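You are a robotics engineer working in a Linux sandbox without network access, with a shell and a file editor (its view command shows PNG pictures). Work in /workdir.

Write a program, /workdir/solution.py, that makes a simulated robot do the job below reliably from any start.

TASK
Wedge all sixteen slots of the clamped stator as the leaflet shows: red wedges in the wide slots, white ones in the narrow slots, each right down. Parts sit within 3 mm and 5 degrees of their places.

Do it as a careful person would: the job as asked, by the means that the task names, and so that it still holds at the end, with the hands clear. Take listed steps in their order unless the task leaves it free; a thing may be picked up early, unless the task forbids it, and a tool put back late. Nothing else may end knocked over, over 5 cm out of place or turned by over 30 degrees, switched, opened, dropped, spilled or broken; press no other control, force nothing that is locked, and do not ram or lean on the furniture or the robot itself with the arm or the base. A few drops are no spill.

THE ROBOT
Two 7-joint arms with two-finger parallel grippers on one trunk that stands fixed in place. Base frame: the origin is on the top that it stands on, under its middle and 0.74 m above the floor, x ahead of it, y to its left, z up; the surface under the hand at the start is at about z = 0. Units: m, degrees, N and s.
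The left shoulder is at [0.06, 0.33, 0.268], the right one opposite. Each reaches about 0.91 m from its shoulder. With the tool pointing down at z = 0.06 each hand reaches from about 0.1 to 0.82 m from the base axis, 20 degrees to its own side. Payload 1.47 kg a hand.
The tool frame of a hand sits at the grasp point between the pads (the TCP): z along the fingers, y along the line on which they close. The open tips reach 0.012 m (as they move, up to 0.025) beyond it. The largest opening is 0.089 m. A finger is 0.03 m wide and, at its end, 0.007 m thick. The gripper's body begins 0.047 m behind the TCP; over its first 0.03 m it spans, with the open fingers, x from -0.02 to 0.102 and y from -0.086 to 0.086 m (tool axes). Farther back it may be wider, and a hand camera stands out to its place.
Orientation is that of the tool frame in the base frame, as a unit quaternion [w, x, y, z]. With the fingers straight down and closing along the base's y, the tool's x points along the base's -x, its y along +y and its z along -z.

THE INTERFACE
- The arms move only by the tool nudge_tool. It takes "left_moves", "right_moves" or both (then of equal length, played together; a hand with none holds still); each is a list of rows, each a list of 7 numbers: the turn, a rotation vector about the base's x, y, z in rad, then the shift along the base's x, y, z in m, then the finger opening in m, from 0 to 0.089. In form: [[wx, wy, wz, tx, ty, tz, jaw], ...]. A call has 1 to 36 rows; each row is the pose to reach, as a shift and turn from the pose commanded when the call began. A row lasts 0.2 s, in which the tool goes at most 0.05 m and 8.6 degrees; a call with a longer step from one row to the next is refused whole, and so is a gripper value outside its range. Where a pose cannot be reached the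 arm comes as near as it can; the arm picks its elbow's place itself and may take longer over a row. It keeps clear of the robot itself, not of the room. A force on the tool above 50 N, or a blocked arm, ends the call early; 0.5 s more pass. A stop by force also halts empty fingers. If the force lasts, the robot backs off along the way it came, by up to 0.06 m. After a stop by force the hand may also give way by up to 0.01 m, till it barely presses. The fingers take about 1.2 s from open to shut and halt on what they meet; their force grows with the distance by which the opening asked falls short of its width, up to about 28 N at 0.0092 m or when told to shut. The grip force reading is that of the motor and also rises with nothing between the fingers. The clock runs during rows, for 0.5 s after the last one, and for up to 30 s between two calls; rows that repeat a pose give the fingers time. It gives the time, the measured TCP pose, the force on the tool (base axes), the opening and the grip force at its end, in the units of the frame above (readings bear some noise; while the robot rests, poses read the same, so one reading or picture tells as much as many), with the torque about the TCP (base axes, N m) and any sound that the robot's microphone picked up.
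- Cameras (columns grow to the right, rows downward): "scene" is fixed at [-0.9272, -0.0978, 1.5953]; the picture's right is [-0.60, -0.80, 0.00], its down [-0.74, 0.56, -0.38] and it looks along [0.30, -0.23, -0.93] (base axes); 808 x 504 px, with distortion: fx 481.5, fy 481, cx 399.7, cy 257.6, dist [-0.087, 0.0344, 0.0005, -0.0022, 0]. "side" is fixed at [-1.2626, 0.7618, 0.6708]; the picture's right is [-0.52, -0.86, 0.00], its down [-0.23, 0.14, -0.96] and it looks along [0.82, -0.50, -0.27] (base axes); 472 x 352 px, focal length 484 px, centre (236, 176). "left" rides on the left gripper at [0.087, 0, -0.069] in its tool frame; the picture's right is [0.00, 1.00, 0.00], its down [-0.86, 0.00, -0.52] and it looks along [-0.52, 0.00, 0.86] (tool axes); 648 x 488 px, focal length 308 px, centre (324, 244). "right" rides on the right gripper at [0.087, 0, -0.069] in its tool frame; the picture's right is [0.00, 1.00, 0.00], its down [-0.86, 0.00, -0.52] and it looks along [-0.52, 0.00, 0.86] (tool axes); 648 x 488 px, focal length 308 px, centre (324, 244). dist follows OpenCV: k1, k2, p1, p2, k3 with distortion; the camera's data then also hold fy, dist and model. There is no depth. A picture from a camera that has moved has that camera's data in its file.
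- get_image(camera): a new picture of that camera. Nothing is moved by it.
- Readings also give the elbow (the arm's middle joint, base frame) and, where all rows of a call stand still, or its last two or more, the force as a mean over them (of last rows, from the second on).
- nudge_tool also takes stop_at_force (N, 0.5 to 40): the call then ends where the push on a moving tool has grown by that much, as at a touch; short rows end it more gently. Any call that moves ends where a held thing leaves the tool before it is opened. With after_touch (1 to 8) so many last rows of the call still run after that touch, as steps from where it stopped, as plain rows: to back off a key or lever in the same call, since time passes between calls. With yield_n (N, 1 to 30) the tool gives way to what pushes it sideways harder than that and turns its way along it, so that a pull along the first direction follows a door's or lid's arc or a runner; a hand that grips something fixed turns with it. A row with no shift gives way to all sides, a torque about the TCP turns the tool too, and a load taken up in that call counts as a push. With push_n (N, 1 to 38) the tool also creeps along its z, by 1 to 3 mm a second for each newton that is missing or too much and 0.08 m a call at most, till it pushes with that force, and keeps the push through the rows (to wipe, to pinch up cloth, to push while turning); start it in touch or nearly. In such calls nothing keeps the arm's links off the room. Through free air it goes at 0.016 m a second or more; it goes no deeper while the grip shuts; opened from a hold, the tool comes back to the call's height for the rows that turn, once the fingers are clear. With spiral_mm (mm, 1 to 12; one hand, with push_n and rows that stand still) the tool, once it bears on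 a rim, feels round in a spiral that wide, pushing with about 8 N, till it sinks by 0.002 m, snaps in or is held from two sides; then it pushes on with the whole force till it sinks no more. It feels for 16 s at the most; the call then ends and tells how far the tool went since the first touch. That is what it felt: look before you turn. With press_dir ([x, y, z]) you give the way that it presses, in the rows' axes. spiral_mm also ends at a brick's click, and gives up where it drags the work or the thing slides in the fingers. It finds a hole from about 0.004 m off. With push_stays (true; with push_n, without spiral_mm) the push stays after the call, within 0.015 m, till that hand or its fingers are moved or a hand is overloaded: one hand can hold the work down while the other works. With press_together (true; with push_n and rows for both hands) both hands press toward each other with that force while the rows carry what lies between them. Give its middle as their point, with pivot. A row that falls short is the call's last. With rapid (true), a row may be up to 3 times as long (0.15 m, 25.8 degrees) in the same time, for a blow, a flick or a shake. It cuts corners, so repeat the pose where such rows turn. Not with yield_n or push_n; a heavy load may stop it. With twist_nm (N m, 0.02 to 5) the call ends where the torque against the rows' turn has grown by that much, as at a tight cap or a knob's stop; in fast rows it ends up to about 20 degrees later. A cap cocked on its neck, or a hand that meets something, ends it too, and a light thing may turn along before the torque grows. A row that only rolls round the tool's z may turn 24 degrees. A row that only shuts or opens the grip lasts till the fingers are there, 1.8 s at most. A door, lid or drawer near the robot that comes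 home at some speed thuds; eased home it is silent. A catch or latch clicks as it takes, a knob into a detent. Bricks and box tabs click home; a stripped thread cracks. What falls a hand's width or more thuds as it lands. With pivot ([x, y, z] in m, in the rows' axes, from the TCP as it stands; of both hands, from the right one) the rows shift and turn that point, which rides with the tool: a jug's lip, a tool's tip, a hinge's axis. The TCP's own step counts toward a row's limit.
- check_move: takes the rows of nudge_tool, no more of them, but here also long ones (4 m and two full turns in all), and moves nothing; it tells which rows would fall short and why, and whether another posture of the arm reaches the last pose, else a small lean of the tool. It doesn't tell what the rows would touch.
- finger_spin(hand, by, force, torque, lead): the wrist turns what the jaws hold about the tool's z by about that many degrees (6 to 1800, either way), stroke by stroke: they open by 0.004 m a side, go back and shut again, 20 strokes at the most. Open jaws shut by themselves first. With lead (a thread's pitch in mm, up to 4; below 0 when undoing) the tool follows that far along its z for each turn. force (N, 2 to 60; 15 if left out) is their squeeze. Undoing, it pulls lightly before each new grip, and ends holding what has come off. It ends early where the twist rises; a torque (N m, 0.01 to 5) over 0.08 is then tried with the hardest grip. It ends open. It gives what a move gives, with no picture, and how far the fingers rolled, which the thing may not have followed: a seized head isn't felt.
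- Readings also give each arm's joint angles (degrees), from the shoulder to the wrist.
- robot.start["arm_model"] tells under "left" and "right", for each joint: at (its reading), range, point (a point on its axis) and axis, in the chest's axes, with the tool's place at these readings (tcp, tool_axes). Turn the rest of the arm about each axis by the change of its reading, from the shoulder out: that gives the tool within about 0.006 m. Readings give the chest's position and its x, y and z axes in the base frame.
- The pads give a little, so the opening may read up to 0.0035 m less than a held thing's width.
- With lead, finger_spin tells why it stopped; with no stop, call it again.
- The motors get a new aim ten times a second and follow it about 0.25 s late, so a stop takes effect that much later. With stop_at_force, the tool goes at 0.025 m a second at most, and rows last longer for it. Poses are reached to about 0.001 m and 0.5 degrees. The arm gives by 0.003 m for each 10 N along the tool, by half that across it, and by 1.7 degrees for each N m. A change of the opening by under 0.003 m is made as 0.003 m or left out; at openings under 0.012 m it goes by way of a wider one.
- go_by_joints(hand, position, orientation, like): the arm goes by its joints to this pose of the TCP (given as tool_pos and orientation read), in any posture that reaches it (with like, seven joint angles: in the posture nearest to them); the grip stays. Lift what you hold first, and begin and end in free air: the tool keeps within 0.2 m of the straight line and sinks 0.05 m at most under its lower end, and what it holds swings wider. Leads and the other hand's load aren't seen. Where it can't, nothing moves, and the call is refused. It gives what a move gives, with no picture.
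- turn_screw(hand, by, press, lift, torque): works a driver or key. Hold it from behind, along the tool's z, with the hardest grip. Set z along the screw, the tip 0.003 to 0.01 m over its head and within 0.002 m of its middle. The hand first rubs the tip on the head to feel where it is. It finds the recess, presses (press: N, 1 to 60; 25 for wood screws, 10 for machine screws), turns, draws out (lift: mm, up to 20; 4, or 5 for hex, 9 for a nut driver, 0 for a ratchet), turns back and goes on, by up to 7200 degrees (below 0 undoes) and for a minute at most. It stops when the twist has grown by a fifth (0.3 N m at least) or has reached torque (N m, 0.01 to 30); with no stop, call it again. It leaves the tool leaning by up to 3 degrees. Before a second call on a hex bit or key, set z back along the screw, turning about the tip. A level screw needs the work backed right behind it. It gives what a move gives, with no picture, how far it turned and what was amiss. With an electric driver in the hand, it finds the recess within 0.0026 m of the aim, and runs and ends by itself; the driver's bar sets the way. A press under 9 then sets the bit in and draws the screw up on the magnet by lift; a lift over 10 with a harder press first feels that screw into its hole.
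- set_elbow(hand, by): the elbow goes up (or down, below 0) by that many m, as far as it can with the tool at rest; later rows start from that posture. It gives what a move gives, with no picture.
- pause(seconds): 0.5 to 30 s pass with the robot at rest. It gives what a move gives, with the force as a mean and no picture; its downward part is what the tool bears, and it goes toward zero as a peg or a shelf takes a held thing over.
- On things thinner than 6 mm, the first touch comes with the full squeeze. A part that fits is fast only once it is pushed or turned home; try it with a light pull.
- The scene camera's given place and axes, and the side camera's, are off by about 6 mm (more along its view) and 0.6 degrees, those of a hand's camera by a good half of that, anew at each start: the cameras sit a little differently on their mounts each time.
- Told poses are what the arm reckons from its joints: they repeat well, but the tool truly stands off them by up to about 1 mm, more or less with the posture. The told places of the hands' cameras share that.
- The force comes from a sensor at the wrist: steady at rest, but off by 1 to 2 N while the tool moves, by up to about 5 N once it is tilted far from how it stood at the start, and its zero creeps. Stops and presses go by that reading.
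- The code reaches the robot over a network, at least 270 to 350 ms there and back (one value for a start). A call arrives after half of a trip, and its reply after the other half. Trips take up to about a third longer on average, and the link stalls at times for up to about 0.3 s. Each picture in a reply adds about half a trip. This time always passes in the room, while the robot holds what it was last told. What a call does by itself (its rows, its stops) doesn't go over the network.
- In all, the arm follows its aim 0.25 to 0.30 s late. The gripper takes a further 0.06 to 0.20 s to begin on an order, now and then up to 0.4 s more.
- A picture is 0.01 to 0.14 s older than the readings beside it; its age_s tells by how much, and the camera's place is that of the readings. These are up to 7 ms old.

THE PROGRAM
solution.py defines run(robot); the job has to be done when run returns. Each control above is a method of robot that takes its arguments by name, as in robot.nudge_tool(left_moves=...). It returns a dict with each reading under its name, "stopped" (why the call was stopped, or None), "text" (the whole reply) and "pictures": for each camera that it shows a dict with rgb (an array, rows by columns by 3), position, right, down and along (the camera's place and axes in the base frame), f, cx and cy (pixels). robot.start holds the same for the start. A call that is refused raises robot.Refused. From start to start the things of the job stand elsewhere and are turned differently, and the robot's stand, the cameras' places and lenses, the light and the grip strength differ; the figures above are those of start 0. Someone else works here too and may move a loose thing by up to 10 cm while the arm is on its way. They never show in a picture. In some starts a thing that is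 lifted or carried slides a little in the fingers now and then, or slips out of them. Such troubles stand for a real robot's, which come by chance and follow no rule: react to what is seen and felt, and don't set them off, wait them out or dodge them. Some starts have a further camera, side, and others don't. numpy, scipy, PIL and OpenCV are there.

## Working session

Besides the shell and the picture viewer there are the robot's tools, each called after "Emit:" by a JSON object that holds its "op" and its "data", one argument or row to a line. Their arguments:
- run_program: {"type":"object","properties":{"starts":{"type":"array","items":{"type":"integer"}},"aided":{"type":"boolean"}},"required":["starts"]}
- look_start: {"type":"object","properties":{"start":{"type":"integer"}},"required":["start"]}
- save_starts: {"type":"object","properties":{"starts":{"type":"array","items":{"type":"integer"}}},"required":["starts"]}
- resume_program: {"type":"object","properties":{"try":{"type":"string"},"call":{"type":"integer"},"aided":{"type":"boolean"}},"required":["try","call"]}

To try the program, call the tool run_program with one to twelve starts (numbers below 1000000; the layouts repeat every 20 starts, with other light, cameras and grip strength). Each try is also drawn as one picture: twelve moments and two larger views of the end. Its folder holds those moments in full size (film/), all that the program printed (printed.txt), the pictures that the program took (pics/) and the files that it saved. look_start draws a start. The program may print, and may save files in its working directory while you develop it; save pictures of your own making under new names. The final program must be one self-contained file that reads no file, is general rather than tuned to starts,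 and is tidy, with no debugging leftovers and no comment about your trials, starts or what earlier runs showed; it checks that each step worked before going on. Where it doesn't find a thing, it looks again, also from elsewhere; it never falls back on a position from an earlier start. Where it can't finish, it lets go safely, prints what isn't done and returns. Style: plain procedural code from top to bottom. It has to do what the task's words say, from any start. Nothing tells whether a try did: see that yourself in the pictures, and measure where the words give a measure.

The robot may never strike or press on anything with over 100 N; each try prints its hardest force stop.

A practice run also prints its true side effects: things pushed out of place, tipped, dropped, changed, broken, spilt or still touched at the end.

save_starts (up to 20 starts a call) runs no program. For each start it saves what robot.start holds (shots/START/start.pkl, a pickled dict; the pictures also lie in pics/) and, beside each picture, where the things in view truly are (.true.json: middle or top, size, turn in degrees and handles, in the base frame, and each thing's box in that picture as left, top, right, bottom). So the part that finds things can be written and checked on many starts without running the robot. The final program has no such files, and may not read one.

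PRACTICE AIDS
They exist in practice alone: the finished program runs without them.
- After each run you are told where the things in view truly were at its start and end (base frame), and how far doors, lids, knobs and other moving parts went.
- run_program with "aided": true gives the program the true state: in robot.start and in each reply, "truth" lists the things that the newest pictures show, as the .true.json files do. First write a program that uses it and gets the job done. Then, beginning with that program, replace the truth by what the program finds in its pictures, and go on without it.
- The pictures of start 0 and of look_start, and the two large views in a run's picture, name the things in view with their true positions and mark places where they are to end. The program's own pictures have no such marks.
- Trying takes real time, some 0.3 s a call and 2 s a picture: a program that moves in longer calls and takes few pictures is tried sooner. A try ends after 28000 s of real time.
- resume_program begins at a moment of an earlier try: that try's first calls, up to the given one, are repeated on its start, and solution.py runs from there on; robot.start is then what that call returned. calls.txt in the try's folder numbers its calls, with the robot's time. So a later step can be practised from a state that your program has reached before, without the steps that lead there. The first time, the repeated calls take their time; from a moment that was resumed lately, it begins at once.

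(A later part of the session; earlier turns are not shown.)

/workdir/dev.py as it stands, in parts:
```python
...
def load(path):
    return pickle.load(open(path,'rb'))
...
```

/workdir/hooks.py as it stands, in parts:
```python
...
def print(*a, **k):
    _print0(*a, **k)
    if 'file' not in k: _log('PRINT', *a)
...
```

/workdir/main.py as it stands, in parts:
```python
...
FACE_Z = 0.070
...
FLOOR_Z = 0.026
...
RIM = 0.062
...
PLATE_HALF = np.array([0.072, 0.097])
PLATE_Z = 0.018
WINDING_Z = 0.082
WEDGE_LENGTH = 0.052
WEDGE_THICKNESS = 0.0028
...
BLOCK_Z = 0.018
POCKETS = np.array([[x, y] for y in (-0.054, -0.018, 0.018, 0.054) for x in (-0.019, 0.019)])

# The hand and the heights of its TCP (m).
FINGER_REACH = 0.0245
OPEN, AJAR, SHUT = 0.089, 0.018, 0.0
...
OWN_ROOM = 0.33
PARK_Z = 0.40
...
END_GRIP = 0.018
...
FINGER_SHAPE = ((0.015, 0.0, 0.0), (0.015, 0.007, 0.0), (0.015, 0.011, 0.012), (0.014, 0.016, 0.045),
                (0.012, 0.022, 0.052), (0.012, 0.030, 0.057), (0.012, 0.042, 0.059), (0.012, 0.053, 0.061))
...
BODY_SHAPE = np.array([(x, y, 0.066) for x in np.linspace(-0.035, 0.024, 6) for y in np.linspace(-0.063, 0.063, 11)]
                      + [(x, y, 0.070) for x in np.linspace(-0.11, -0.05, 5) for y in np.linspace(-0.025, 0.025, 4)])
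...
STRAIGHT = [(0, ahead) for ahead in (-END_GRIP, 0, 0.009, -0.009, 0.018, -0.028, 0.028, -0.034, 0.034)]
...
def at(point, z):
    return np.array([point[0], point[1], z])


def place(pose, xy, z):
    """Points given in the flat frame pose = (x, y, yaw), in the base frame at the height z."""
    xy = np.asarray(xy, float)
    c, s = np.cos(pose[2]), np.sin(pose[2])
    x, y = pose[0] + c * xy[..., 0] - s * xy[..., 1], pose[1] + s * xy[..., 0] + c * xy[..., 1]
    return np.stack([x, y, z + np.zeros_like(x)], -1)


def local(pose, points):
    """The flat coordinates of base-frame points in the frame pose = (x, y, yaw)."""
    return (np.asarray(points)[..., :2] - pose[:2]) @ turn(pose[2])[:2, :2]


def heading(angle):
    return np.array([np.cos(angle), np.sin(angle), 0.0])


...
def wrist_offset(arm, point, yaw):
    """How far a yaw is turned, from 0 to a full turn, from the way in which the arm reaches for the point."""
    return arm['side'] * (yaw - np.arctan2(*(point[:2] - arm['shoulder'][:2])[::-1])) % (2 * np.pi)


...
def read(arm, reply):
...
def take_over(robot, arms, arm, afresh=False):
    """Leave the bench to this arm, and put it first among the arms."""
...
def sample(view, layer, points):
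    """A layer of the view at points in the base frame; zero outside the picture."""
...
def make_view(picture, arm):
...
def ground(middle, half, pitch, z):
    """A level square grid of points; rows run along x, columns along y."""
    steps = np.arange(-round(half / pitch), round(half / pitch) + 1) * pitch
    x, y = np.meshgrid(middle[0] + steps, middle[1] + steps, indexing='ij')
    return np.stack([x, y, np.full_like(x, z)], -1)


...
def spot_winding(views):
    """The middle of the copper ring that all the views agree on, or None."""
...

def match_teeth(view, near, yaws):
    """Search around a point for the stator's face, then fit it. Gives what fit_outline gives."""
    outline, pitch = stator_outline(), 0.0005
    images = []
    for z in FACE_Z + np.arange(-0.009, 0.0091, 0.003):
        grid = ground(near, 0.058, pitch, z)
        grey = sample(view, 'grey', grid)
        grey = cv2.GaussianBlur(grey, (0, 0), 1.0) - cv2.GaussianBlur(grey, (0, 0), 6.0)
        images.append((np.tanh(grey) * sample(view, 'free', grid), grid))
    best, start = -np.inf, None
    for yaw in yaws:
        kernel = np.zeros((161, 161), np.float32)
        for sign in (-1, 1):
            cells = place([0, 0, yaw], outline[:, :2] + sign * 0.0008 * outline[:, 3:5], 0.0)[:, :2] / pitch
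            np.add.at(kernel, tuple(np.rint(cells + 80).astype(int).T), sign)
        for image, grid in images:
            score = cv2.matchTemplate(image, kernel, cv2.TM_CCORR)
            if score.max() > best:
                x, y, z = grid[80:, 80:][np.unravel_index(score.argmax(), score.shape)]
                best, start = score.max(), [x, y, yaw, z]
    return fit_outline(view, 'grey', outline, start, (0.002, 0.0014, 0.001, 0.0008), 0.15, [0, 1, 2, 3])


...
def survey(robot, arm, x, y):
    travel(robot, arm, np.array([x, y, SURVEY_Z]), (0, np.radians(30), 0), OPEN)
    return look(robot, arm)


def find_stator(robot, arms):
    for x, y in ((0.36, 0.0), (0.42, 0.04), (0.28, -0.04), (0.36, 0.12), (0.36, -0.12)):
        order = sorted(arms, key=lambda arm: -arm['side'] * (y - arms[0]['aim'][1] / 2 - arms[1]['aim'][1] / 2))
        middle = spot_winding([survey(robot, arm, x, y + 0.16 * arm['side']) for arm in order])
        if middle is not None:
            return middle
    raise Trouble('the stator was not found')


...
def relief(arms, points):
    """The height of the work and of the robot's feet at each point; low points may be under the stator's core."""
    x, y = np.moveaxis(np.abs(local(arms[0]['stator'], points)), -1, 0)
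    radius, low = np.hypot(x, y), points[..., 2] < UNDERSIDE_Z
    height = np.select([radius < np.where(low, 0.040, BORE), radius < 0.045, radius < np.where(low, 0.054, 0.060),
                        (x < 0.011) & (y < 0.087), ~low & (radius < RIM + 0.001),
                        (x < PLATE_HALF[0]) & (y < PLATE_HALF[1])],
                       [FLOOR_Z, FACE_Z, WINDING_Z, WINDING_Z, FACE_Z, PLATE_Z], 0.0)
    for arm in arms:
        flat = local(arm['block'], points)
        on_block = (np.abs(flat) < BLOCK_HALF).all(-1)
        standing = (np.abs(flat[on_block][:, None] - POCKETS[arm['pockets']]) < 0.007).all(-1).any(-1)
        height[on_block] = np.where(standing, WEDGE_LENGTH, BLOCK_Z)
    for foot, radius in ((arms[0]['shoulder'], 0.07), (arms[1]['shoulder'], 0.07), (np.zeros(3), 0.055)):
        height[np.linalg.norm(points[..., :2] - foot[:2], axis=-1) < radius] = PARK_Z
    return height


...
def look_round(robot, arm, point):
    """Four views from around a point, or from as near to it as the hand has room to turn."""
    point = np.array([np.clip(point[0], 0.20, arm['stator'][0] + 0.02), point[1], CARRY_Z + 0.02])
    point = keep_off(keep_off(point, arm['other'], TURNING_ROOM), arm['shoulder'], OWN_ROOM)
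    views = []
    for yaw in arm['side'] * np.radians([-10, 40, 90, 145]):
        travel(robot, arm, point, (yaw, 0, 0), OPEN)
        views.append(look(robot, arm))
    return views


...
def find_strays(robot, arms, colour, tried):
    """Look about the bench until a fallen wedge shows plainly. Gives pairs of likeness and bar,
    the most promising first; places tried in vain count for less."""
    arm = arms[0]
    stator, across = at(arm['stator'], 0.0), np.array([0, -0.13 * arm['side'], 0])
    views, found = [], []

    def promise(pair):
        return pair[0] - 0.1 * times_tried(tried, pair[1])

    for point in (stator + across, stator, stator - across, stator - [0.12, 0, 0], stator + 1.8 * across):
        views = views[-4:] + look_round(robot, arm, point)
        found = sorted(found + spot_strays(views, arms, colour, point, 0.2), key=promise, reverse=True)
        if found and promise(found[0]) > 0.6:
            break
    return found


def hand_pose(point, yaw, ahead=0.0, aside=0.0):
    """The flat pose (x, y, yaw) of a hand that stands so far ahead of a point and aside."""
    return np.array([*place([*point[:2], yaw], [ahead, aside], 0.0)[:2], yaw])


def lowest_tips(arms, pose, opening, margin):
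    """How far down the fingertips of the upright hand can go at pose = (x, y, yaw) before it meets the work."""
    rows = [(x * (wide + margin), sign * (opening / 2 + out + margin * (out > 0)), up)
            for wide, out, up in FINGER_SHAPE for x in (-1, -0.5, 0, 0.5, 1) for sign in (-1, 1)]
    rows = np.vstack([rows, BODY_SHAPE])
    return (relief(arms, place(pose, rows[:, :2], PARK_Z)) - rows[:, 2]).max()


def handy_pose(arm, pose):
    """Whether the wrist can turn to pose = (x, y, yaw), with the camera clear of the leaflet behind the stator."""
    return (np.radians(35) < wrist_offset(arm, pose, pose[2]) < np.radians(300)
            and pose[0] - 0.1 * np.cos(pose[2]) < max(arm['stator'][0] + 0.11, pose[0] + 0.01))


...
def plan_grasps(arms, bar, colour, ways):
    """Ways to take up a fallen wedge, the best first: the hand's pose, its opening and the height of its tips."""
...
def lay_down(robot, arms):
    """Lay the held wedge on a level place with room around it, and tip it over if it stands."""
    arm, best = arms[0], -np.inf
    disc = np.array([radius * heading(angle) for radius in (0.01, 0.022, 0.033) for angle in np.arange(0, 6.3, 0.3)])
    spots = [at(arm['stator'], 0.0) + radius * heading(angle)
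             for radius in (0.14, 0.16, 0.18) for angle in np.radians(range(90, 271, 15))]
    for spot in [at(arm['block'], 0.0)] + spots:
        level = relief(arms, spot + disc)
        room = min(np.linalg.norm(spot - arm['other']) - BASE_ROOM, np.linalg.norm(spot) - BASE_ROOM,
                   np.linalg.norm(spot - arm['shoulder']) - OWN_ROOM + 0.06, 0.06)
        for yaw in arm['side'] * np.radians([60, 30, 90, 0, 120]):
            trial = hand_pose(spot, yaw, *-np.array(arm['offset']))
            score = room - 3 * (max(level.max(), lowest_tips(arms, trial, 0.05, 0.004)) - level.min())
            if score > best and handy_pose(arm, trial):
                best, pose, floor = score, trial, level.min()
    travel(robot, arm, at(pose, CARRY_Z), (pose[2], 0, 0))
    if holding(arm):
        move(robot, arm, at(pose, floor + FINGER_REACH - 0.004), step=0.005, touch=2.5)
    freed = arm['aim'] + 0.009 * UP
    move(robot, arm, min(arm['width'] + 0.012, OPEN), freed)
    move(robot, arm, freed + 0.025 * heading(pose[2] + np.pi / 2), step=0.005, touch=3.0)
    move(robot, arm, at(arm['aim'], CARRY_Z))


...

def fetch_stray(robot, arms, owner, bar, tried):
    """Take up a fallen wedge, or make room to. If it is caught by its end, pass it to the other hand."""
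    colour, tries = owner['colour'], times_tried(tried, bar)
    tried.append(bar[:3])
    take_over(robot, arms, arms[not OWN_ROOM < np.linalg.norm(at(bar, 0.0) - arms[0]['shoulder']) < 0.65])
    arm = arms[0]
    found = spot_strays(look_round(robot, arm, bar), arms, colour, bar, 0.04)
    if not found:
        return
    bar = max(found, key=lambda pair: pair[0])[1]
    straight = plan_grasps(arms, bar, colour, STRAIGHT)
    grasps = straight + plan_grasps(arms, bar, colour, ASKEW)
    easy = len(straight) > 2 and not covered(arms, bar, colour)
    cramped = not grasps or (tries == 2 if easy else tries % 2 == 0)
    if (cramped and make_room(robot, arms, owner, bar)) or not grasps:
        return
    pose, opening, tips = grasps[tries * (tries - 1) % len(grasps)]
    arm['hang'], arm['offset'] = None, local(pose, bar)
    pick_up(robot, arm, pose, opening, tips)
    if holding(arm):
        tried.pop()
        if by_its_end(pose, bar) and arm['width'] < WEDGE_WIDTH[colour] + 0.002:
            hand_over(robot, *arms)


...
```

View /workdir/m.png

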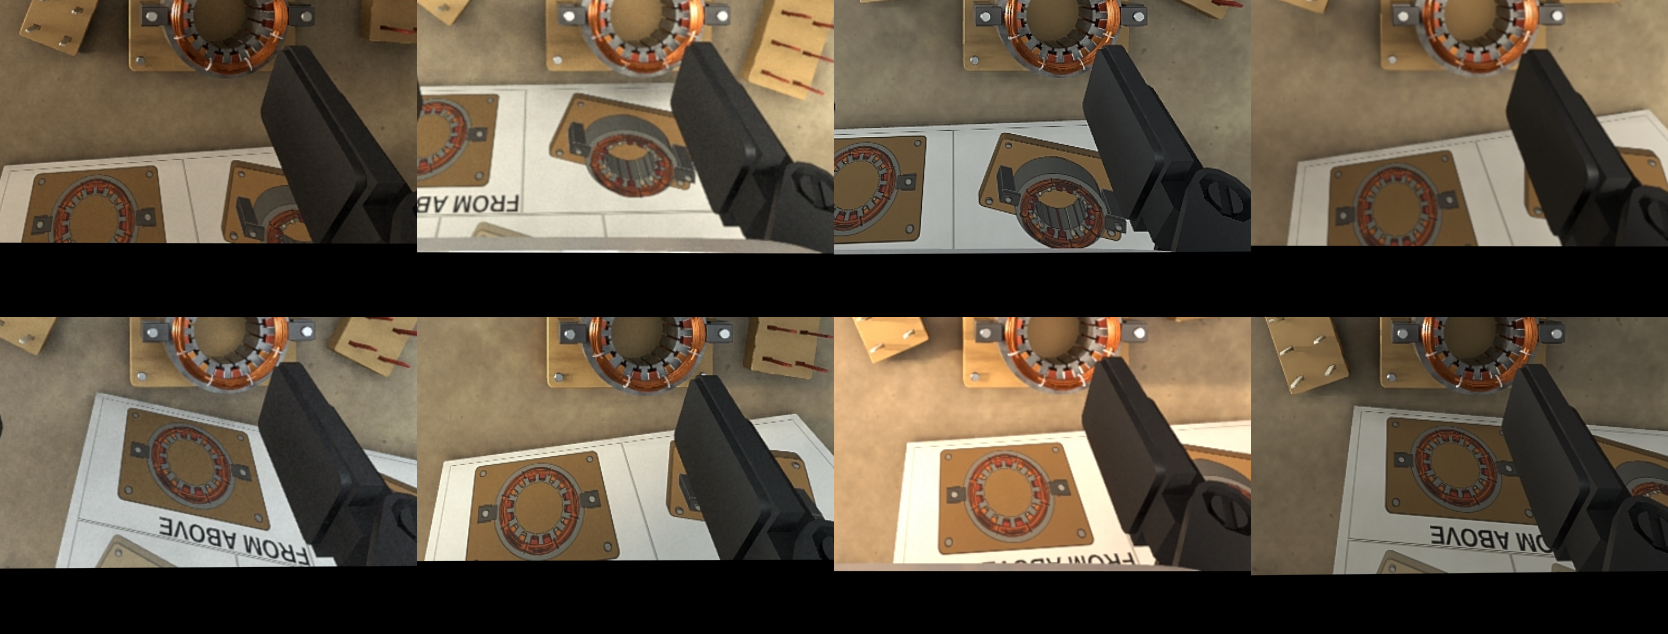

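```bash
cd /workdir; python3 - <<'E'
s = open('main.py').read()
def rep(a, b):
    global s
    assert s.count(a) == 1, (s.count(a), a)
    s = s.replace(a, b)
rep('''WINDING_Z = 0.082
''', '''BOLT = (0.057, 0.082)
BOLT_Z = 0.0225
WINDING_Z = 0.082
''')
rep('''POCKETS = np.array([[x, y] for y in (-0.054, -0.018, 0.018, 0.054) for x in (-0.019, 0.019)])
''', '''POCKETS = np.array([[x, y] for y in (-0.054, -0.018, 0.018, 0.054) for x in (-0.019, 0.019)])
LEAFLET_HALF = 0.21
LEAFLET_SLOPE = 1.4
''')
rep('''(x < 0.011) & (y < 0.087), ~low & (radius < RIM + 0.001),
                        (x < PLATE_HALF[0]) & (y < PLATE_HALF[1])],
                       [FLOOR_Z, FACE_Z, WINDING_Z, WINDING_Z, FACE_Z, PLATE_Z], 0.0)
''', '''(x < 0.011) & (y < 0.087), ~low & (radius < RIM + 0.001),
                        np.hypot(x - BOLT[0], y - BOLT[1]) < 0.0055, (x < PLATE_HALF[0]) & (y < PLATE_HALF[1])],
                       [FLOOR_Z, FACE_Z, WINDING_Z, WINDING_Z, FACE_Z, BOLT_Z, PLATE_Z], 0.0)
''')
rep('''def match_teeth(view, near, yaws):''', '''def spot_leaflet(views, middle):
    """The bright foot of the leaflet that leans behind the stator, as a pose whose x points up its slope."""
    shifts = ground([0.155, 0.0], 0.2, 0.004, 0.0)[28:-28, ::5].reshape(-1, 1, 3) + at(middle, 0.0)
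    foot = np.linspace([0, -LEAFLET_HALF], [0, LEAFLET_HALF], 61)
    best, pose = -np.inf, None
    for yaw in np.radians(np.arange(-20, 20.1, 1.0)):
        points, step, score = place([0, 0, yaw], foot, 0.0) + shifts, 0.004 * heading(yaw), 0.0
        for view in views:
            rise = sample(view, 'blue', points + step) - sample(view, 'blue', points - step)
            clear = sample(view, 'free', points + step) * sample(view, 'free', points - step)
            score = score + ((np.tanh(rise / 0.3) - 0.3) * clear).sum(1)
        if score.max() > best:
            best, pose = score.max(), np.array([*shifts[score.argmax(), 0, :2], yaw])
    return pose


def match_teeth(view, near, yaws):''')
rep('''def find_stator(robot, arms):
''', '''def find_stator(robot, arms):
    """Look from above with both hands. Gives the stator's middle and notes where the leaflet stands."""
''')
rep('''        middle = spot_winding([survey(robot, arm, x, y + 0.16 * arm['side']) for arm in order])
        if middle is not None:
''', '''        views = [survey(robot, arm, x, y + 0.16 * arm['side']) for arm in order]
        middle = spot_winding(views)
        if middle is not None:
            arms[0]['leaflet'] = arms[1]['leaflet'] = spot_leaflet(views, middle)
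''')
rep('''for wide, out, up in FINGER_SHAPE for x in (-1, -0.5, 0, 0.5, 1) for sign in (-1, 1)]
    rows = np.vstack([rows, BODY_SHAPE])
    return (relief(arms, place(pose, rows[:, :2], PARK_Z)) - rows[:, 2]).max()
''', '''for wide, out, up in FINGER_SHAPE for x in np.linspace(-1, 1, 7) for sign in (-1, 1)]
    rows = np.vstack([rows, BODY_SHAPE])
    points = place(pose, rows[:, :2], PARK_Z)
    behind, aside = local(arms[0]['leaflet'], points).T
    leaflet = LEAFLET_SLOPE * behind * (np.abs(aside) < LEAFLET_HALF + 0.02)
    return (np.maximum(relief(arms, points), leaflet) - rows[:, 2]).max()
''')
rep('''    """Whether the wrist can turn to pose = (x, y, yaw), with the camera clear of the leaflet behind the stator."""
    return (np.radians(35) < wrist_offset(arm, pose, pose[2]) < np.radians(300)
            and pose[0] - 0.1 * np.cos(pose[2]) < max(arm['stator'][0] + 0.11, pose[0] + 0.01))
''', '''    """Whether the wrist can turn to pose = (x, y, yaw)."""
    return np.radians(35) < wrist_offset(arm, pose, pose[2]) < np.radians(300)
''')
rep("np.clip(point[0], 0.20, arm['stator'][0] + 0.02)", "np.clip(point[0], 0.20, arm['stator'][0] + 0.07)")
rep('''    for point in (stator + across, stator, stator - across, stator - [0.12, 0, 0], stator + 1.8 * across):
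''', '''    for point in stator + [across, 0 * across, [0.07, 0, 0], -across, [-0.12, 0, 0], 1.8 * across]:
''')
rep('''            score = room - 3 * (max(level.max(), lowest_tips(arms, trial, 0.05, 0.004)) - level.min())
''', '''            tips = [lowest_tips(arms, hand, 0.05, 0.004) for hand in (trial, hand_pose(spot, yaw, -END_GRIP))]
            score = room - 3 * (max(level.max(), *tips) - level.min())
''')
rep('''def fetch_stray(robot, arms, owner, bar, tried):''', '''def aptness(arms, bar, colour):
    """How well the first arm is placed for a fallen wedge: by its reach, then by whether it can take it by its end."""
    span = np.linalg.norm(at(bar, 0.0) - arms[0]['shoulder'])
    return min(span - OWN_ROOM, 0.65 - span, 0), bool(plan_grasps(arms, bar, colour, STRAIGHT[:1]))


def fetch_stray(robot, arms, owner, bar, tried):''')
rep('''    take_over(robot, arms, arms[not OWN_ROOM < np.linalg.norm(at(bar, 0.0) - arms[0]['shoulder']) < 0.65])
''', '''    take_over(robot, arms, max(arms, arms[::-1], key=lambda order: aptness(order, bar, colour))[0])
''')
open('main.py', 'w').write(s)
E
cat > t45.py <<'E'
import pickle,glob,time,numpy as np
from main import *
np.set_printoptions(precision=3,suppress=True,linewidth=200)
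for d in sorted(glob.glob('runs/036_*')+glob.glob('runs/024_*')+glob.glob('runs/031_*')):
    V=[];L=None
    for f in sorted(glob.glob(d+'/v00*.pkl'))[:14]:
        pic,arm,T,who=pickle.load(open(f,'rb'))
        if who=='survey' and 'stator' not in arm: V.append(make_view(pic,arm))
        L=L or next((t for t in T or [] if t['name']=='stator leaflet'),None)
    m=spot_winding(V[-2:]); t=time.time(); p=spot_leaflet(V[-2:],m)
    print(d[5:],p[:2]-m[:2],np.degrees(p[2]).round(),L and (local(p,np.array(L['centre'])),L['yaw']+90),round(time.time()-t,1))
print(L)
E
python3 t45.py
```

```text
024_start23 [0.151 0.02 ] 8.0 None 0.5
024_start44 [0.127 0.08 ] -13.0 (array([ 0.099, -0.005]), -13.0) 0.6
024_start45 [ 0.175 -0.06 ] 5.0 (array([0.094, 0.001]), 5.0) 0.5
024_start47 [ 0.103 -0.06 ] -1.0 None 0.5
024_start49 [0.111 0.08 ] -4.0 (array([ 0.093, -0.001]), -5.0) 0.5
024_start50 [ 0.159 -0.02 ] -5.0 None 0.5
024_start51 [ 0.103 -0.06 ] 5.0 (array([ 0.098, -0.005]), 5.0) 0.5
024_start54 [0.147 0.04 ] -8.0 (array([0.095, 0.006]), -7.0) 0.5
024_start56 [0.131 0.08 ] -12.0 None 0.5
024_start57 [ 0.167 -0.02 ] 3.0 (array([0.095, 0.008]), 2.0) 0.5
024_start58 [ 0.155 -0.06 ] -6.0 None 0.5
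024_start59 [ 0.143 -0.02 ] 13.0 (array([0.098, 0.002]), 13.0) 0.5
031_start101 [ 0.091 -0.12 ] 0.0 None 0.5
031_start102 [ 0.139 -0.1  ] 2.0 None 0.5
031_start106 [ 0.135 -0.02 ] 8.0 (array([0.094, 0.01 ]), 8.0) 0.5
031_start34 [0.147 0.04 ] -7.0 None 0.6
036_start60 [ 0.175 -0.04 ] 4.0 None 0.5
036_start61 [ 0.087 -0.12 ] 0.0 (array([0.097, 0.003]), 1.0) 0.5
036_start62 [ 0.139 -0.12 ] 2.0 None 0.5
036_start63 [0.151 0.02 ] 8.0 None 0.5
036_start64 [0.119 0.06 ] -12.0 (array([0.099, 0.01 ]), -13.0) 0.5
036_start66 [0.131 0.02 ] 5.0 None 0.5
036_start68 [0.127 0.04 ] 4.0 None 0.5
036_start69 [0.115 0.1  ] -5.0 (array([ 0.095, -0.016]), -5.0) 0.5
{'name': 'stator leaflet', 'centre': [0.532, 0.036, 0.133], 'size': [0.42, 0.193, 0.265], 'yaw': -95.0, 'tilt': 0, 'foot_top_z': [0.0, 0.265]}
```

```bash
cd /workdir && python3 -m py_compile main.py && awk 'length>120' main.py | wc -l && wc -l main.py && cp main.py main_v9.py && cat build.sh && cat x14.py && ls runs | tail -20
```

```text
0
1165 main.py
#!/bin/bash
cd /workdir
{ cat main.py; echo "_WRAP='jaw_room0 plan_drag make_room calibrate find_block take_wedge insert_wedge press_home filled_slots spot_strays lay_down hand_over fetch_stray'.split()"; [ -n "$1" ] && cat $1; cat hooks.py; } > solution.py
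python3 -m py_compile solution.py
_ins0 = insert_wedge
_D = {'n': 0, 'rng': None}
def insert_wedge(robot, arm, slot, filled):
    if _D['rng'] is None:
        _D['rng'] = np.random.default_rng(int(1e4 * robot.start['left_tool_pos'][0] + 1e5 * abs(robot.start['right_tool_pos'][1])) + _SEED)
    rng = _D['rng']
    if arm['pocket'] is not None:
        _D['n'] += 1
        if _D['n'] == _INSLOT:
            _log('DROP in slot', _ins0(robot, arm, slot, filled)); return False
        if _D['n'] in _DROPS:
            mouth, out, angles = slot_pose(arm, arm['stator'], slot)
            a = at(arm['aim'], .16); b = at(mouth, .16)
            u = rng.uniform(*_U)
            if u > 1:
                travel(robot, arm, at(mouth, .146) + at(rng.normal(size=2) * .002, 0), angles); move(robot, arm, .02, rest=3)
                p = b
            else:
                p = a + u * (b - a); ang = arm['angles'] + u * (np.array(angles) - arm['angles'])
                d = (b - a) / np.linalg.norm(b - a)
                travel(robot, arm, p - .05 * d, ang)
                rows = [[0, 0, 0, *(d * .035 * k), .03] for k in (1, 2, 3, 3)]
                read(arm, robot.nudge_tool(**{arm['name'] + '_moves': np.array(rows).tolist()}))
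                arm['aim'], arm['jaw'] = arm['pos'], .03
            _log('DROP', arm['colour'], round(u, 2), p)
            return False
    return _ins0(robot, arm, slot, filled)
_SEED, _DROPS, _U, _INSLOT = 5, (2, 5, 7, 10, 13, 15), (0.3, 0.95), 0
032_start111
032_start112
032_start113
032_start114
032_start115
032_start116
032_start117
032_start118
032_start119
033_start117
034_start117
035_start117
036_start60
036_start61
036_start62
036_start63
036_start64
036_start66
036_start68
036_start69
```

```bash
cd /workdir && sed -n 1,420p main.py
```

```text
"""Wedge the sixteen slots of the clamped stator: the red wedges first, then the white ones."""
import cv2
import numpy as np
from scipy.optimize import least_squares
from scipy.spatial.transform import Rotation

# The parts (m). Slots count anticlockwise and come in pairs, wide and narrow by turns.
FACE_Z = 0.070
UNDERSIDE_Z = 0.030
FLOOR_Z = 0.026
BORE = 0.03285
RIM = 0.062
LIP = 0.03585
NECK = 0.00116
SLOT_RADIUS = 0.0372
SLOT_ANGLES = np.radians(11.25 + 22.5 * np.arange(16))
SLOT_COLOURS = ['red' if k % 4 in (0, 3) else 'white' for k in range(16)]
SLOT_HALF_WIDTH = {'red': 0.0043, 'white': 0.0031}
PLATE_HALF = np.array([0.072, 0.097])
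PLATE_Z = 0.018
BOLT = (0.057, 0.082)
BOLT_Z = 0.0225
WINDING_Z = 0.082
WEDGE_LENGTH = 0.052
WEDGE_THICKNESS = 0.0028
WEDGE_WIDTH = {'red': 0.008, 'white': 0.006}
BLOCK_HALF = np.array([0.035, 0.070])
BLOCK_Z = 0.018
POCKETS = np.array([[x, y] for y in (-0.054, -0.018, 0.018, 0.054) for x in (-0.019, 0.019)])
LEAFLET_HALF = 0.21
LEAFLET_SLOPE = 1.4

# The hand and the heights of its TCP (m).
FINGER_REACH = 0.0245
OPEN, AJAR, SHUT = 0.089, 0.018, 0.0
BASE_ROOM = 0.14
TURNING_ROOM = 0.23
OWN_ROOM = 0.33
PARK_Z = 0.40
SURVEY_Z = 0.30
CARRY_Z = 0.160
PEEK_Z = 0.100
GRASP_Z = 0.062
END_GRIP = 0.018
MEETING = np.array([0.34, 0.0, 0.28])
UP = np.array([0.0, 0.0, 1.0])

# A finger's underside: its half width, the distance out from its pad, and the height over its tip (m).
FINGER_SHAPE = ((0.015, 0.0, 0.0), (0.015, 0.007, 0.0), (0.015, 0.011, 0.012), (0.014, 0.016, 0.045),
                (0.012, 0.022, 0.052), (0.012, 0.030, 0.057), (0.012, 0.042, 0.059), (0.012, 0.053, 0.061))

# The underside of the gripper's body and camera: ahead, aside, and the height over the fingertips (m).
BODY_SHAPE = np.array([(x, y, 0.066) for x in np.linspace(-0.035, 0.024, 6) for y in np.linspace(-0.063, 0.063, 11)]
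                      + [(x, y, 0.070) for x in np.linspace(-0.11, -0.05, 5) for y in np.linspace(-0.025, 0.025, 4)])

# Where a wedge's tip feels for its slot: outward and sideways of where it is seen (mm).
SEARCH = ((0, 0), (0, 2), (0, -2), (1, 0), (-1, 0), (0, 4), (0, -4), (1, 2.5), (-1, 2.5), (1, -2.5), (-1, -2.5),
          (2, 0), (-2, 0), (0, 6.5), (0, -6.5))

# How the hand may stand to a fallen wedge: its twist (degrees) and how far ahead of the wedge's middle it is (m).
STRAIGHT = [(0, ahead) for ahead in (-END_GRIP, 0, 0.009, -0.009, 0.018, -0.028, 0.028, -0.034, 0.034)]
ASKEW = [(twist, ahead) for twist in (20, -20, 35, -35, 90, 70, -70) for ahead in (0, 0.012, -0.012, 0.024, -0.024)]

# Layers of a picture, as weights on the logarithms of its red, green and blue.
LAYERS = {'blue': (0, 0, 1), 'warm': (1, 0, -1), 'copper': (1, -1, 0), 'ruby': (1, -2, 1)}
WEDGE_LAYER = {'red': 'ruby', 'white': 'blue'}


class Trouble(Exception):
    """A step has failed."""


# ---------------------------------------------------------------- geometry

def turn(angle):
    """The rotation by an angle about the vertical."""
    return Rotation.from_rotvec(angle * UP).as_matrix()


def attitude(angles):
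    """The tool's axes: fingers down, then rolled, pitched about the closing line and yawed."""
    return Rotation.from_euler('ZYX', angles).as_matrix() @ np.diag([-1.0, 1.0, -1.0])


def angles_of(rot, yaw):
    """The yaw, pitch and roll of the tool's axes, with the yaw within half a turn of a given one."""
    angles = Rotation.from_matrix(rot @ np.diag([-1.0, 1.0, -1.0])).as_euler('ZYX')
    angles[0] = yaw + (angles[0] - yaw + np.pi) % (2 * np.pi) - np.pi
    return angles


def at(point, z):
    return np.array([point[0], point[1], z])


def place(pose, xy, z):
    """Points given in the flat frame pose = (x, y, yaw), in the base frame at the height z."""
    xy = np.asarray(xy, float)
    c, s = np.cos(pose[2]), np.sin(pose[2])
    x, y = pose[0] + c * xy[..., 0] - s * xy[..., 1], pose[1] + s * xy[..., 0] + c * xy[..., 1]
    return np.stack([x, y, z + np.zeros_like(x)], -1)


def local(pose, points):
    """The flat coordinates of base-frame points in the frame pose = (x, y, yaw)."""
    return (np.asarray(points)[..., :2] - pose[:2]) @ turn(pose[2])[:2, :2]


def heading(angle):
    return np.array([np.cos(angle), np.sin(angle), 0.0])


def keep_off(point, centre, radius):
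    """The point, pushed out to a flat distance from the centre if it is nearer than that."""
    beyond = at(point - centre, 0.0)
    return point + beyond * max(radius / np.linalg.norm(beyond) - 1, 0)


def wrist_offset(arm, point, yaw):
    """How far a yaw is turned, from 0 to a full turn, from the way in which the arm reaches for the point."""
    return arm['side'] * (yaw - np.arctan2(*(point[:2] - arm['shoulder'][:2])[::-1])) % (2 * np.pi)


def wrist_yaw(arm, point, yaw):
    """This yaw, give or take full turns, as the wrist can reach it at the point."""
    return np.arctan2(*(point[:2] - arm['shoulder'][:2])[::-1]) + arm['side'] * wrist_offset(arm, point, yaw)


def handy_yaw(arm, yaw):
    """Of the two yaws that put the jaws on the same line, the one that suits this arm's wrist."""
    middle = arm['side'] * np.radians(60)
    return middle + (yaw - middle + np.pi / 2) % np.pi - np.pi / 2


# ---------------------------------------------------------------- moving

def read(arm, reply):
    name = arm['name']
    w, x, y, z = reply[name + '_orientation']
    arm['pos'] = np.array(reply[name + '_tool_pos'])
    arm['rot'] = Rotation.from_quat([x, y, z, w]).as_matrix()
    arm['width'] = reply[name + '_width']
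    arm['force'] = np.array(reply[name + '_ft_force'])


def new_arm(robot, name, side):
    shoulder = at(robot.start['arm_model'][name]['point'][0], 0.0)
    arm = {'name': name, 'side': side, 'shoulder': shoulder, 'other': shoulder * [1, -1, 1],
           'jaw': OPEN, 'parked': False, 'mount': np.zeros(6), 'colour': None, 'block': None,
           'pockets': list(range(8)), 'failed': [], 'shifted': False, 'eased': False,
           'pocket': None, 'hang': None, 'offset': (0, 0)}
    read(arm, robot.start)
    arm['aim'], arm['angles'] = arm['pos'], angles_of(arm['rot'], 0.0)
    return arm


def finger_reach(opening):
    return FINGER_REACH - 0.011 * (opening / OPEN) ** 3


def holding(arm):
    return arm['jaw'] == SHUT and arm['width'] > 0.001


def move(robot, arm, *stops, step=0.04, rest=1, touch=None):
    """Go through the stops: each is a jaw opening, a point, or a point with the tool's angles.
    Gives why the hand was stopped, or None."""
    state, rows = np.array([*arm['aim'], *arm['angles'], arm['jaw']]), []
    for stop in stops:
        goal = np.array([*stop, *state[len(stop):]] if np.ndim(stop) else [*state[:6], stop])
        change = goal - state
        count = np.ceil(max(np.linalg.norm(change[:3]) / step, np.linalg.norm(change[3:6]) / np.radians(7.5),
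                            float(change[6] != 0)))
        rows += [state + change * k / count for k in np.arange(1, count + 1)] + [goal] * bool(count)
        state = goal
    rows += [state] * (rest - 1)
    options = {} if touch is None else {'stop_at_force': touch}
    while rows:
        batch = rows[:next((k for k, row in enumerate(rows[:36]) if np.abs(row[3:6] - arm['angles']).sum() > 2.9), 36)]
        back = attitude(arm['angles']).T
        moves = [[*Rotation.from_matrix(attitude(row[3:6]) @ back).as_rotvec(), *(row[:3] - arm['aim']), row[6]]
                 for row in batch]
        reply = robot.nudge_tool(**{arm['name'] + '_moves': np.array(moves).tolist()}, **options)
        read(arm, reply)
        arm['aim'], arm['angles'], arm['jaw'] = batch[-1][:3], batch[-1][3:6], batch[-1][6]
        if reply['stopped'] or np.linalg.norm(arm['pos'] - arm['aim']) > 0.008:
            arm['aim'], arm['angles'] = arm['pos'], angles_of(arm['rot'], arm['angles'][0])
            return reply['stopped'] or 'out of reach'
        rows = rows[len(batch):]
    if np.linalg.norm(arm['force']) < 2.0:
        arm['aim'] = arm['aim'] + 0.2 * (arm['pos'] - arm['aim'])
        arm['angles'] = arm['angles'] + 0.2 * (angles_of(arm['rot'], arm['angles'][0]) - arm['angles'])
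    return None


def travel(robot, arm, goal, angles, jaw=None, clear=CARRY_Z):
    """Rise to a clear height, go across and come down on the goal. Near the other arm's base the
    hand moves straight and does not turn."""
    height = max(clear, goal[2], arm['aim'][2])
    stops = [at(arm['aim'], height), arm['jaw'] if jaw is None else jaw]
    for end, turned in ((arm['aim'], arm['angles']), (goal, angles)):
        stops.append([*keep_off(at(end, height), arm['other'], TURNING_ROOM), *turned])
    loaded = holding(arm)
    stopped = move(robot, arm, *stops, at(goal, height), goal, rest=2)
    if stopped and loaded == holding(arm):
        raise Trouble(f"the {arm['name']} arm was stopped on its way ({stopped})")


def swing(robot, arm, *bearings):
    """Raise the hand and swing the arm, elbow up, through these bearings in degrees to its own side."""
    move(robot, arm, at(arm['aim'], PARK_Z))
    for bearing in bearings:
        angle = arm['side'] * np.radians(bearing)
        angles = np.array([angle + arm['side'] * np.radians(60), 0, 0])
        goal = at(arm['shoulder'] + 0.43 * heading(angle), PARK_Z)
        x, y, z, w = Rotation.from_matrix(attitude(angles)).as_quat()
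        try:
            read(arm, robot.go_by_joints(hand=arm['name'], position=goal.tolist(), orientation=[w, x, y, z],
                                         like=[-bearing, -10, 0, 105, 0, 85, -120]))
        except robot.Refused as refusal:
            raise Trouble(f"the {arm['name']} arm cannot swing round ({refusal})")
        arm['aim'], arm['angles'] = arm['pos'], angles_of(arm['rot'], angles[0])


def park(robot, arm):
    """Take the arm round to the back, where its shoulder leaves the other one most room."""
    if not arm['parked']:
        swing(robot, arm, 0, 80, 160)
        arm['parked'] = True


def unpark(robot, arm):
    """Bring the arm to the front in its roomiest posture, from the back or from wherever it has got to."""
    swing(robot, arm, *((80, 0) if arm['parked'] else (0,)))
    arm['parked'] = False


def take_over(robot, arms, arm, afresh=False):
    """Leave the bench to this arm, and put it first among the arms."""
    arms.sort(key=lambda other: other is not arm)
    park(robot, arms[1])
    if arm['parked'] or afresh:
        unpark(robot, arm)
        travel(robot, arm, at(arm['stator'], CARRY_Z + 0.02), (0, 0, 0))


# ---------------------------------------------------------------- pictures

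def remount(view, mount):
    """The view with the camera's shift and turn on its mount applied to its told pose."""
    axes = view['told_axes']
    return dict(view, pos=view['told_pos'] + axes @ mount[:3],
                axes=axes @ Rotation.from_rotvec(mount[3:]).as_matrix())


def project(view, points):
    seen = (np.asarray(points) - view['pos']) @ view['axes']
    return view['centre'] + view['f'] * seen[..., :2] / np.maximum(seen[..., 2:], 1e-3)


def sample(view, layer, points):
    """A layer of the view at points in the base frame; zero outside the picture."""
    pixels = project(view, points).astype(np.float32)
    count = pixels.size // 2
    grid = np.resize(pixels, (count // 1024 + 1, 1024, 2))
    depth = view[layer].shape[2:]
    values = cv2.remap(view[layer], grid, None, cv2.INTER_LINEAR)
    return values.reshape(-1, *depth)[:count].reshape(pixels.shape[:-1] + depth)


def finger_mask(view, arm):
    """One where the picture shows the room, zero where it shows the hand's own fingers."""
    free = np.ones(view['grey'].shape, np.uint8)
    half, tip = arm['width'] / 2, finger_reach(arm['width'])
    for sign in (-1, 1):
        for inner, outer, back, front in ((-0.002, 0.010, -0.045, tip + 0.003),
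                                          (0.0, 0.016, -0.045, tip - 0.018),
                                          (0.0, 0.040, -0.060, tip - 0.036)):
            box = [[x, sign * (half + y), z] for x in (-0.018, 0.018) for y in (inner, outer) for z in (back, front)]
            outline = cv2.convexHull(project(view, arm['pos'] + box @ arm['rot'].T).astype(np.int32))
            cv2.fillConvexPoly(free, outline, 0)
    free[[0, -1], :] = free[:, [0, -1]] = 0
    return free.astype(np.float32)


def make_view(picture, arm):
    rgb = picture['rgb']
    centre = np.array([picture['cx'], picture['cy']]) - 0.5
    if picture.get('dist') is not None:
        lens = np.array([[picture['f'], 0, centre[0]], [0, picture.get('fy', picture['f']), centre[1]], [0, 0, 1]])
        ideal = np.array([[picture['f'], 0, centre[0]], [0, picture['f'], centre[1]], [0, 0, 1]])
        rgb = cv2.undistort(rgb, lens, np.asarray(picture['dist'], float), None, ideal)
    soft = cv2.GaussianBlur(rgb.astype(np.float32), (0, 0), 0.7)
    logs = np.log(soft + 8)
    axes = np.stack([picture['right'], picture['down'], picture['along']], 1)
    view = {'told_pos': np.array(picture['position']), 'told_axes': Rotation.from_matrix(axes).as_matrix(),
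            'f': picture['f'], 'centre': centre, 'grey': np.sqrt(soft.mean(2)), 'colour': logs}
    for layer, weights in LAYERS.items():
        view[layer] = logs @ np.float32(weights)
    view = remount(view, arm['mount'])
    view['free'] = finger_mask(view, arm)
    return view


def look(robot, arm):
    return make_view(robot.get_image(camera=arm['name'])['pictures'][arm['name']], arm)


def ground(middle, half, pitch, z):
    """A level square grid of points; rows run along x, columns along y."""
    steps = np.arange(-round(half / pitch), round(half / pitch) + 1) * pitch
    x, y = np.meshgrid(middle[0] + steps, middle[1] + steps, indexing='ij')
    return np.stack([x, y, np.full_like(x, z)], -1)


def correlate(image, kernel):
    return cv2.filter2D(image.astype(np.float32), -1, kernel.astype(np.float32), borderType=cv2.BORDER_CONSTANT)


def find_edges(view, layer, points, normals, reach, least):
    """Near each point, the pixel where the layer rises most along the normal, the edge's normal
    in the picture, and a weight that is zero where no edge shows."""
    shifts = np.linspace(-reach, reach, 31)
    line = points[:, None] + shifts[:, None] * normals[:, None]
    span = 0.8 * np.linalg.norm(points - view['pos'], axis=1)[:, None, None] / view['f'] * normals[:, None]
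    rise = sample(view, layer, line + span) - sample(view, layer, line - span)
    rise = np.linalg.norm(rise, axis=2) if rise.ndim == 3 else rise
    best, where = rise.max(1), rise.argmax(1)
    crest = np.clip(rise - 0.7 * best[:, None], 0, None) + 1e-12
    found = points + (crest @ shifts / crest.sum(1))[:, None] * normals
    along = project(view, points + 1e-4 * np.cross(normals, UP)) - project(view, points)
    across = along[:, ::-1] * [-1, 1] / np.linalg.norm(along, axis=1)[:, None]
    visible = sample(view, 'free', line).min(1) > 0.99
    weights = visible * (best > least) * (where > 0) * (where < 30) * np.clip(best / (5 * least), 0, 1)
    return project(view, found), across, weights, visible


def fit_outline(view, layer, outline, pose, reaches, least, loose, within=0.9):
    """Fit pose = (x, y, yaw, z) so that the outline lies on the picture's edges; only the entries
    listed in loose change. Gives the pose, the share of the outline that fits, and those edges."""
    pose = np.array(pose, float)
    for reach in reaches:
        points = place(pose, outline[:, :2], pose[3] + outline[:, 2])
        normals = place([0, 0, pose[2]], outline[:, 3:5], 0.0)
        pixels, across, weights, visible = find_edges(view, layer, points, normals, reach, least)
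        if np.count_nonzero(weights) < 20:
            return pose, 0.0, None

        def misses(trial):
            return ((project(view, place(trial, outline[:, :2], trial[3] + outline[:, 2])) - pixels) * across).sum(1)

        for _ in range(4):
            miss = misses(pose)
            slopes = np.stack([(misses(pose + 1e-5 * np.eye(4)[k]) - miss) / 1e-5 for k in loose], 1)
            weighted = slopes.T * weights / (1 + (miss / (500 * reach)) ** 2)
            pose[loose] -= np.linalg.solve(weighted @ slopes + 1e-3 * np.eye(len(loose)), weighted @ miss)
    good = (weights > 0) & (np.abs(misses(pose)) < within)
    return pose, good.sum() / max(visible.sum(), len(outline) / 3), (outline[good], pixels[good], across[good])


# ---------------------------------------------------------------- the stator

def stator_outline(filled=()):
    """Edge points of the teeth, as (x, y, z, normal toward the steel)."""
    rows = []
    for k, angle in enumerate(SLOT_ANGLES):
        out, side = heading(angle), heading(angle + np.pi / 2)
        half = SLOT_HALF_WIDTH[SLOT_COLOURS[k]]
        for arc in angle + np.radians(np.linspace(4, 18.5, 9)):
            rows.append([*(BORE * heading(arc)), *heading(arc)[:2]])
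        for sign in (-1, 1):
            for depth in (0.0009, 0.0015, 0.0021):
                rows.append([*((BORE + depth) * out + sign * NECK * side), *(sign * side[:2])])
            if k not in filled:
                for offset in np.arange(0.002, half - 0.0005, 0.0006):
                    rows.append([*(LIP * out + sign * offset * side), *(-out[:2])])
                for depth in (0.0009, 0.0015):
                    rows.append([*((LIP + depth) * out + sign * half * side), *(sign * side[:2])])
    return np.array(rows)


def spot_winding(views):
    """The middle of the copper ring that all the views agree on, or None."""
    grid = ground([0.33, 0.0], 0.40, 0.002, FACE_Z + 0.008)
    radius = np.linalg.norm(ground([0, 0], 0.076, 0.002, 0.0), axis=-1)
    ring = (radius > 0.047) & (radius < 0.056)
    rest = (radius < 0.030) | ((radius > 0.066) & (radius < 0.076))
    scores = []
    for view in views:
        copper = np.clip((sample(view, 'copper', grid) - np.median(view['copper']) - 0.15) / 0.15, 0, 1)
        scores.append(correlate(copper * sample(view, 'free', grid), ring / ring.sum() - rest / rest.sum()))
    score = np.min(scores, axis=0)
    return grid[np.unravel_index(score.argmax(), score.shape)] if score.max() > 0.45 else None


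def spot_leaflet(views, middle):
    """The bright foot of the leaflet that leans behind the stator, as a pose whose x points up its slope."""
    shifts = ground([0.155, 0.0], 0.2, 0.004, 0.0)[28:-28, ::5].reshape(-1, 1, 3) + at(middle, 0.0)
    foot = np.linspace([0, -LEAFLET_HALF], [0, LEAFLET_HALF], 61)
    best, pose = -np.inf, None
    for yaw in np.radians(np.arange(-20, 20.1, 1.0)):
        points, step, score = place([0, 0, yaw], foot, 0.0) + shifts, 0.004 * heading(yaw), 0.0
        for view in views:
            rise = sample(view, 'blue', points + step) - sample(view, 'blue', points - step)
            clear = sample(view, 'free', points + step) * sample(view, 'free', points - step)
            score = score + ((np.tanh(rise / 0.3) - 0.3) * clear).sum(1)
        if score.max() > best:
            best, pose = score.max(), np.array([*shifts[score.argmax(), 0, :2], yaw])
    return pose


def match_teeth(view, near, yaws):
    """Search around a point for the stator's face, then fit it. Gives what fit_outline gives."""
    outline, pitch = stator_outline(), 0.0005
    images = []
    for z in FACE_Z + np.arange(-0.009, 0.0091, 0.003):
        grid = ground(near, 0.058, pitch, z)
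        grey = sample(view, 'grey', grid)
        grey = cv2.GaussianBlur(grey, (0, 0), 1.0) - cv2.GaussianBlur(grey, (0, 0), 6.0)
        images.append((np.tanh(grey) * sample(view, 'free', grid), grid))
```

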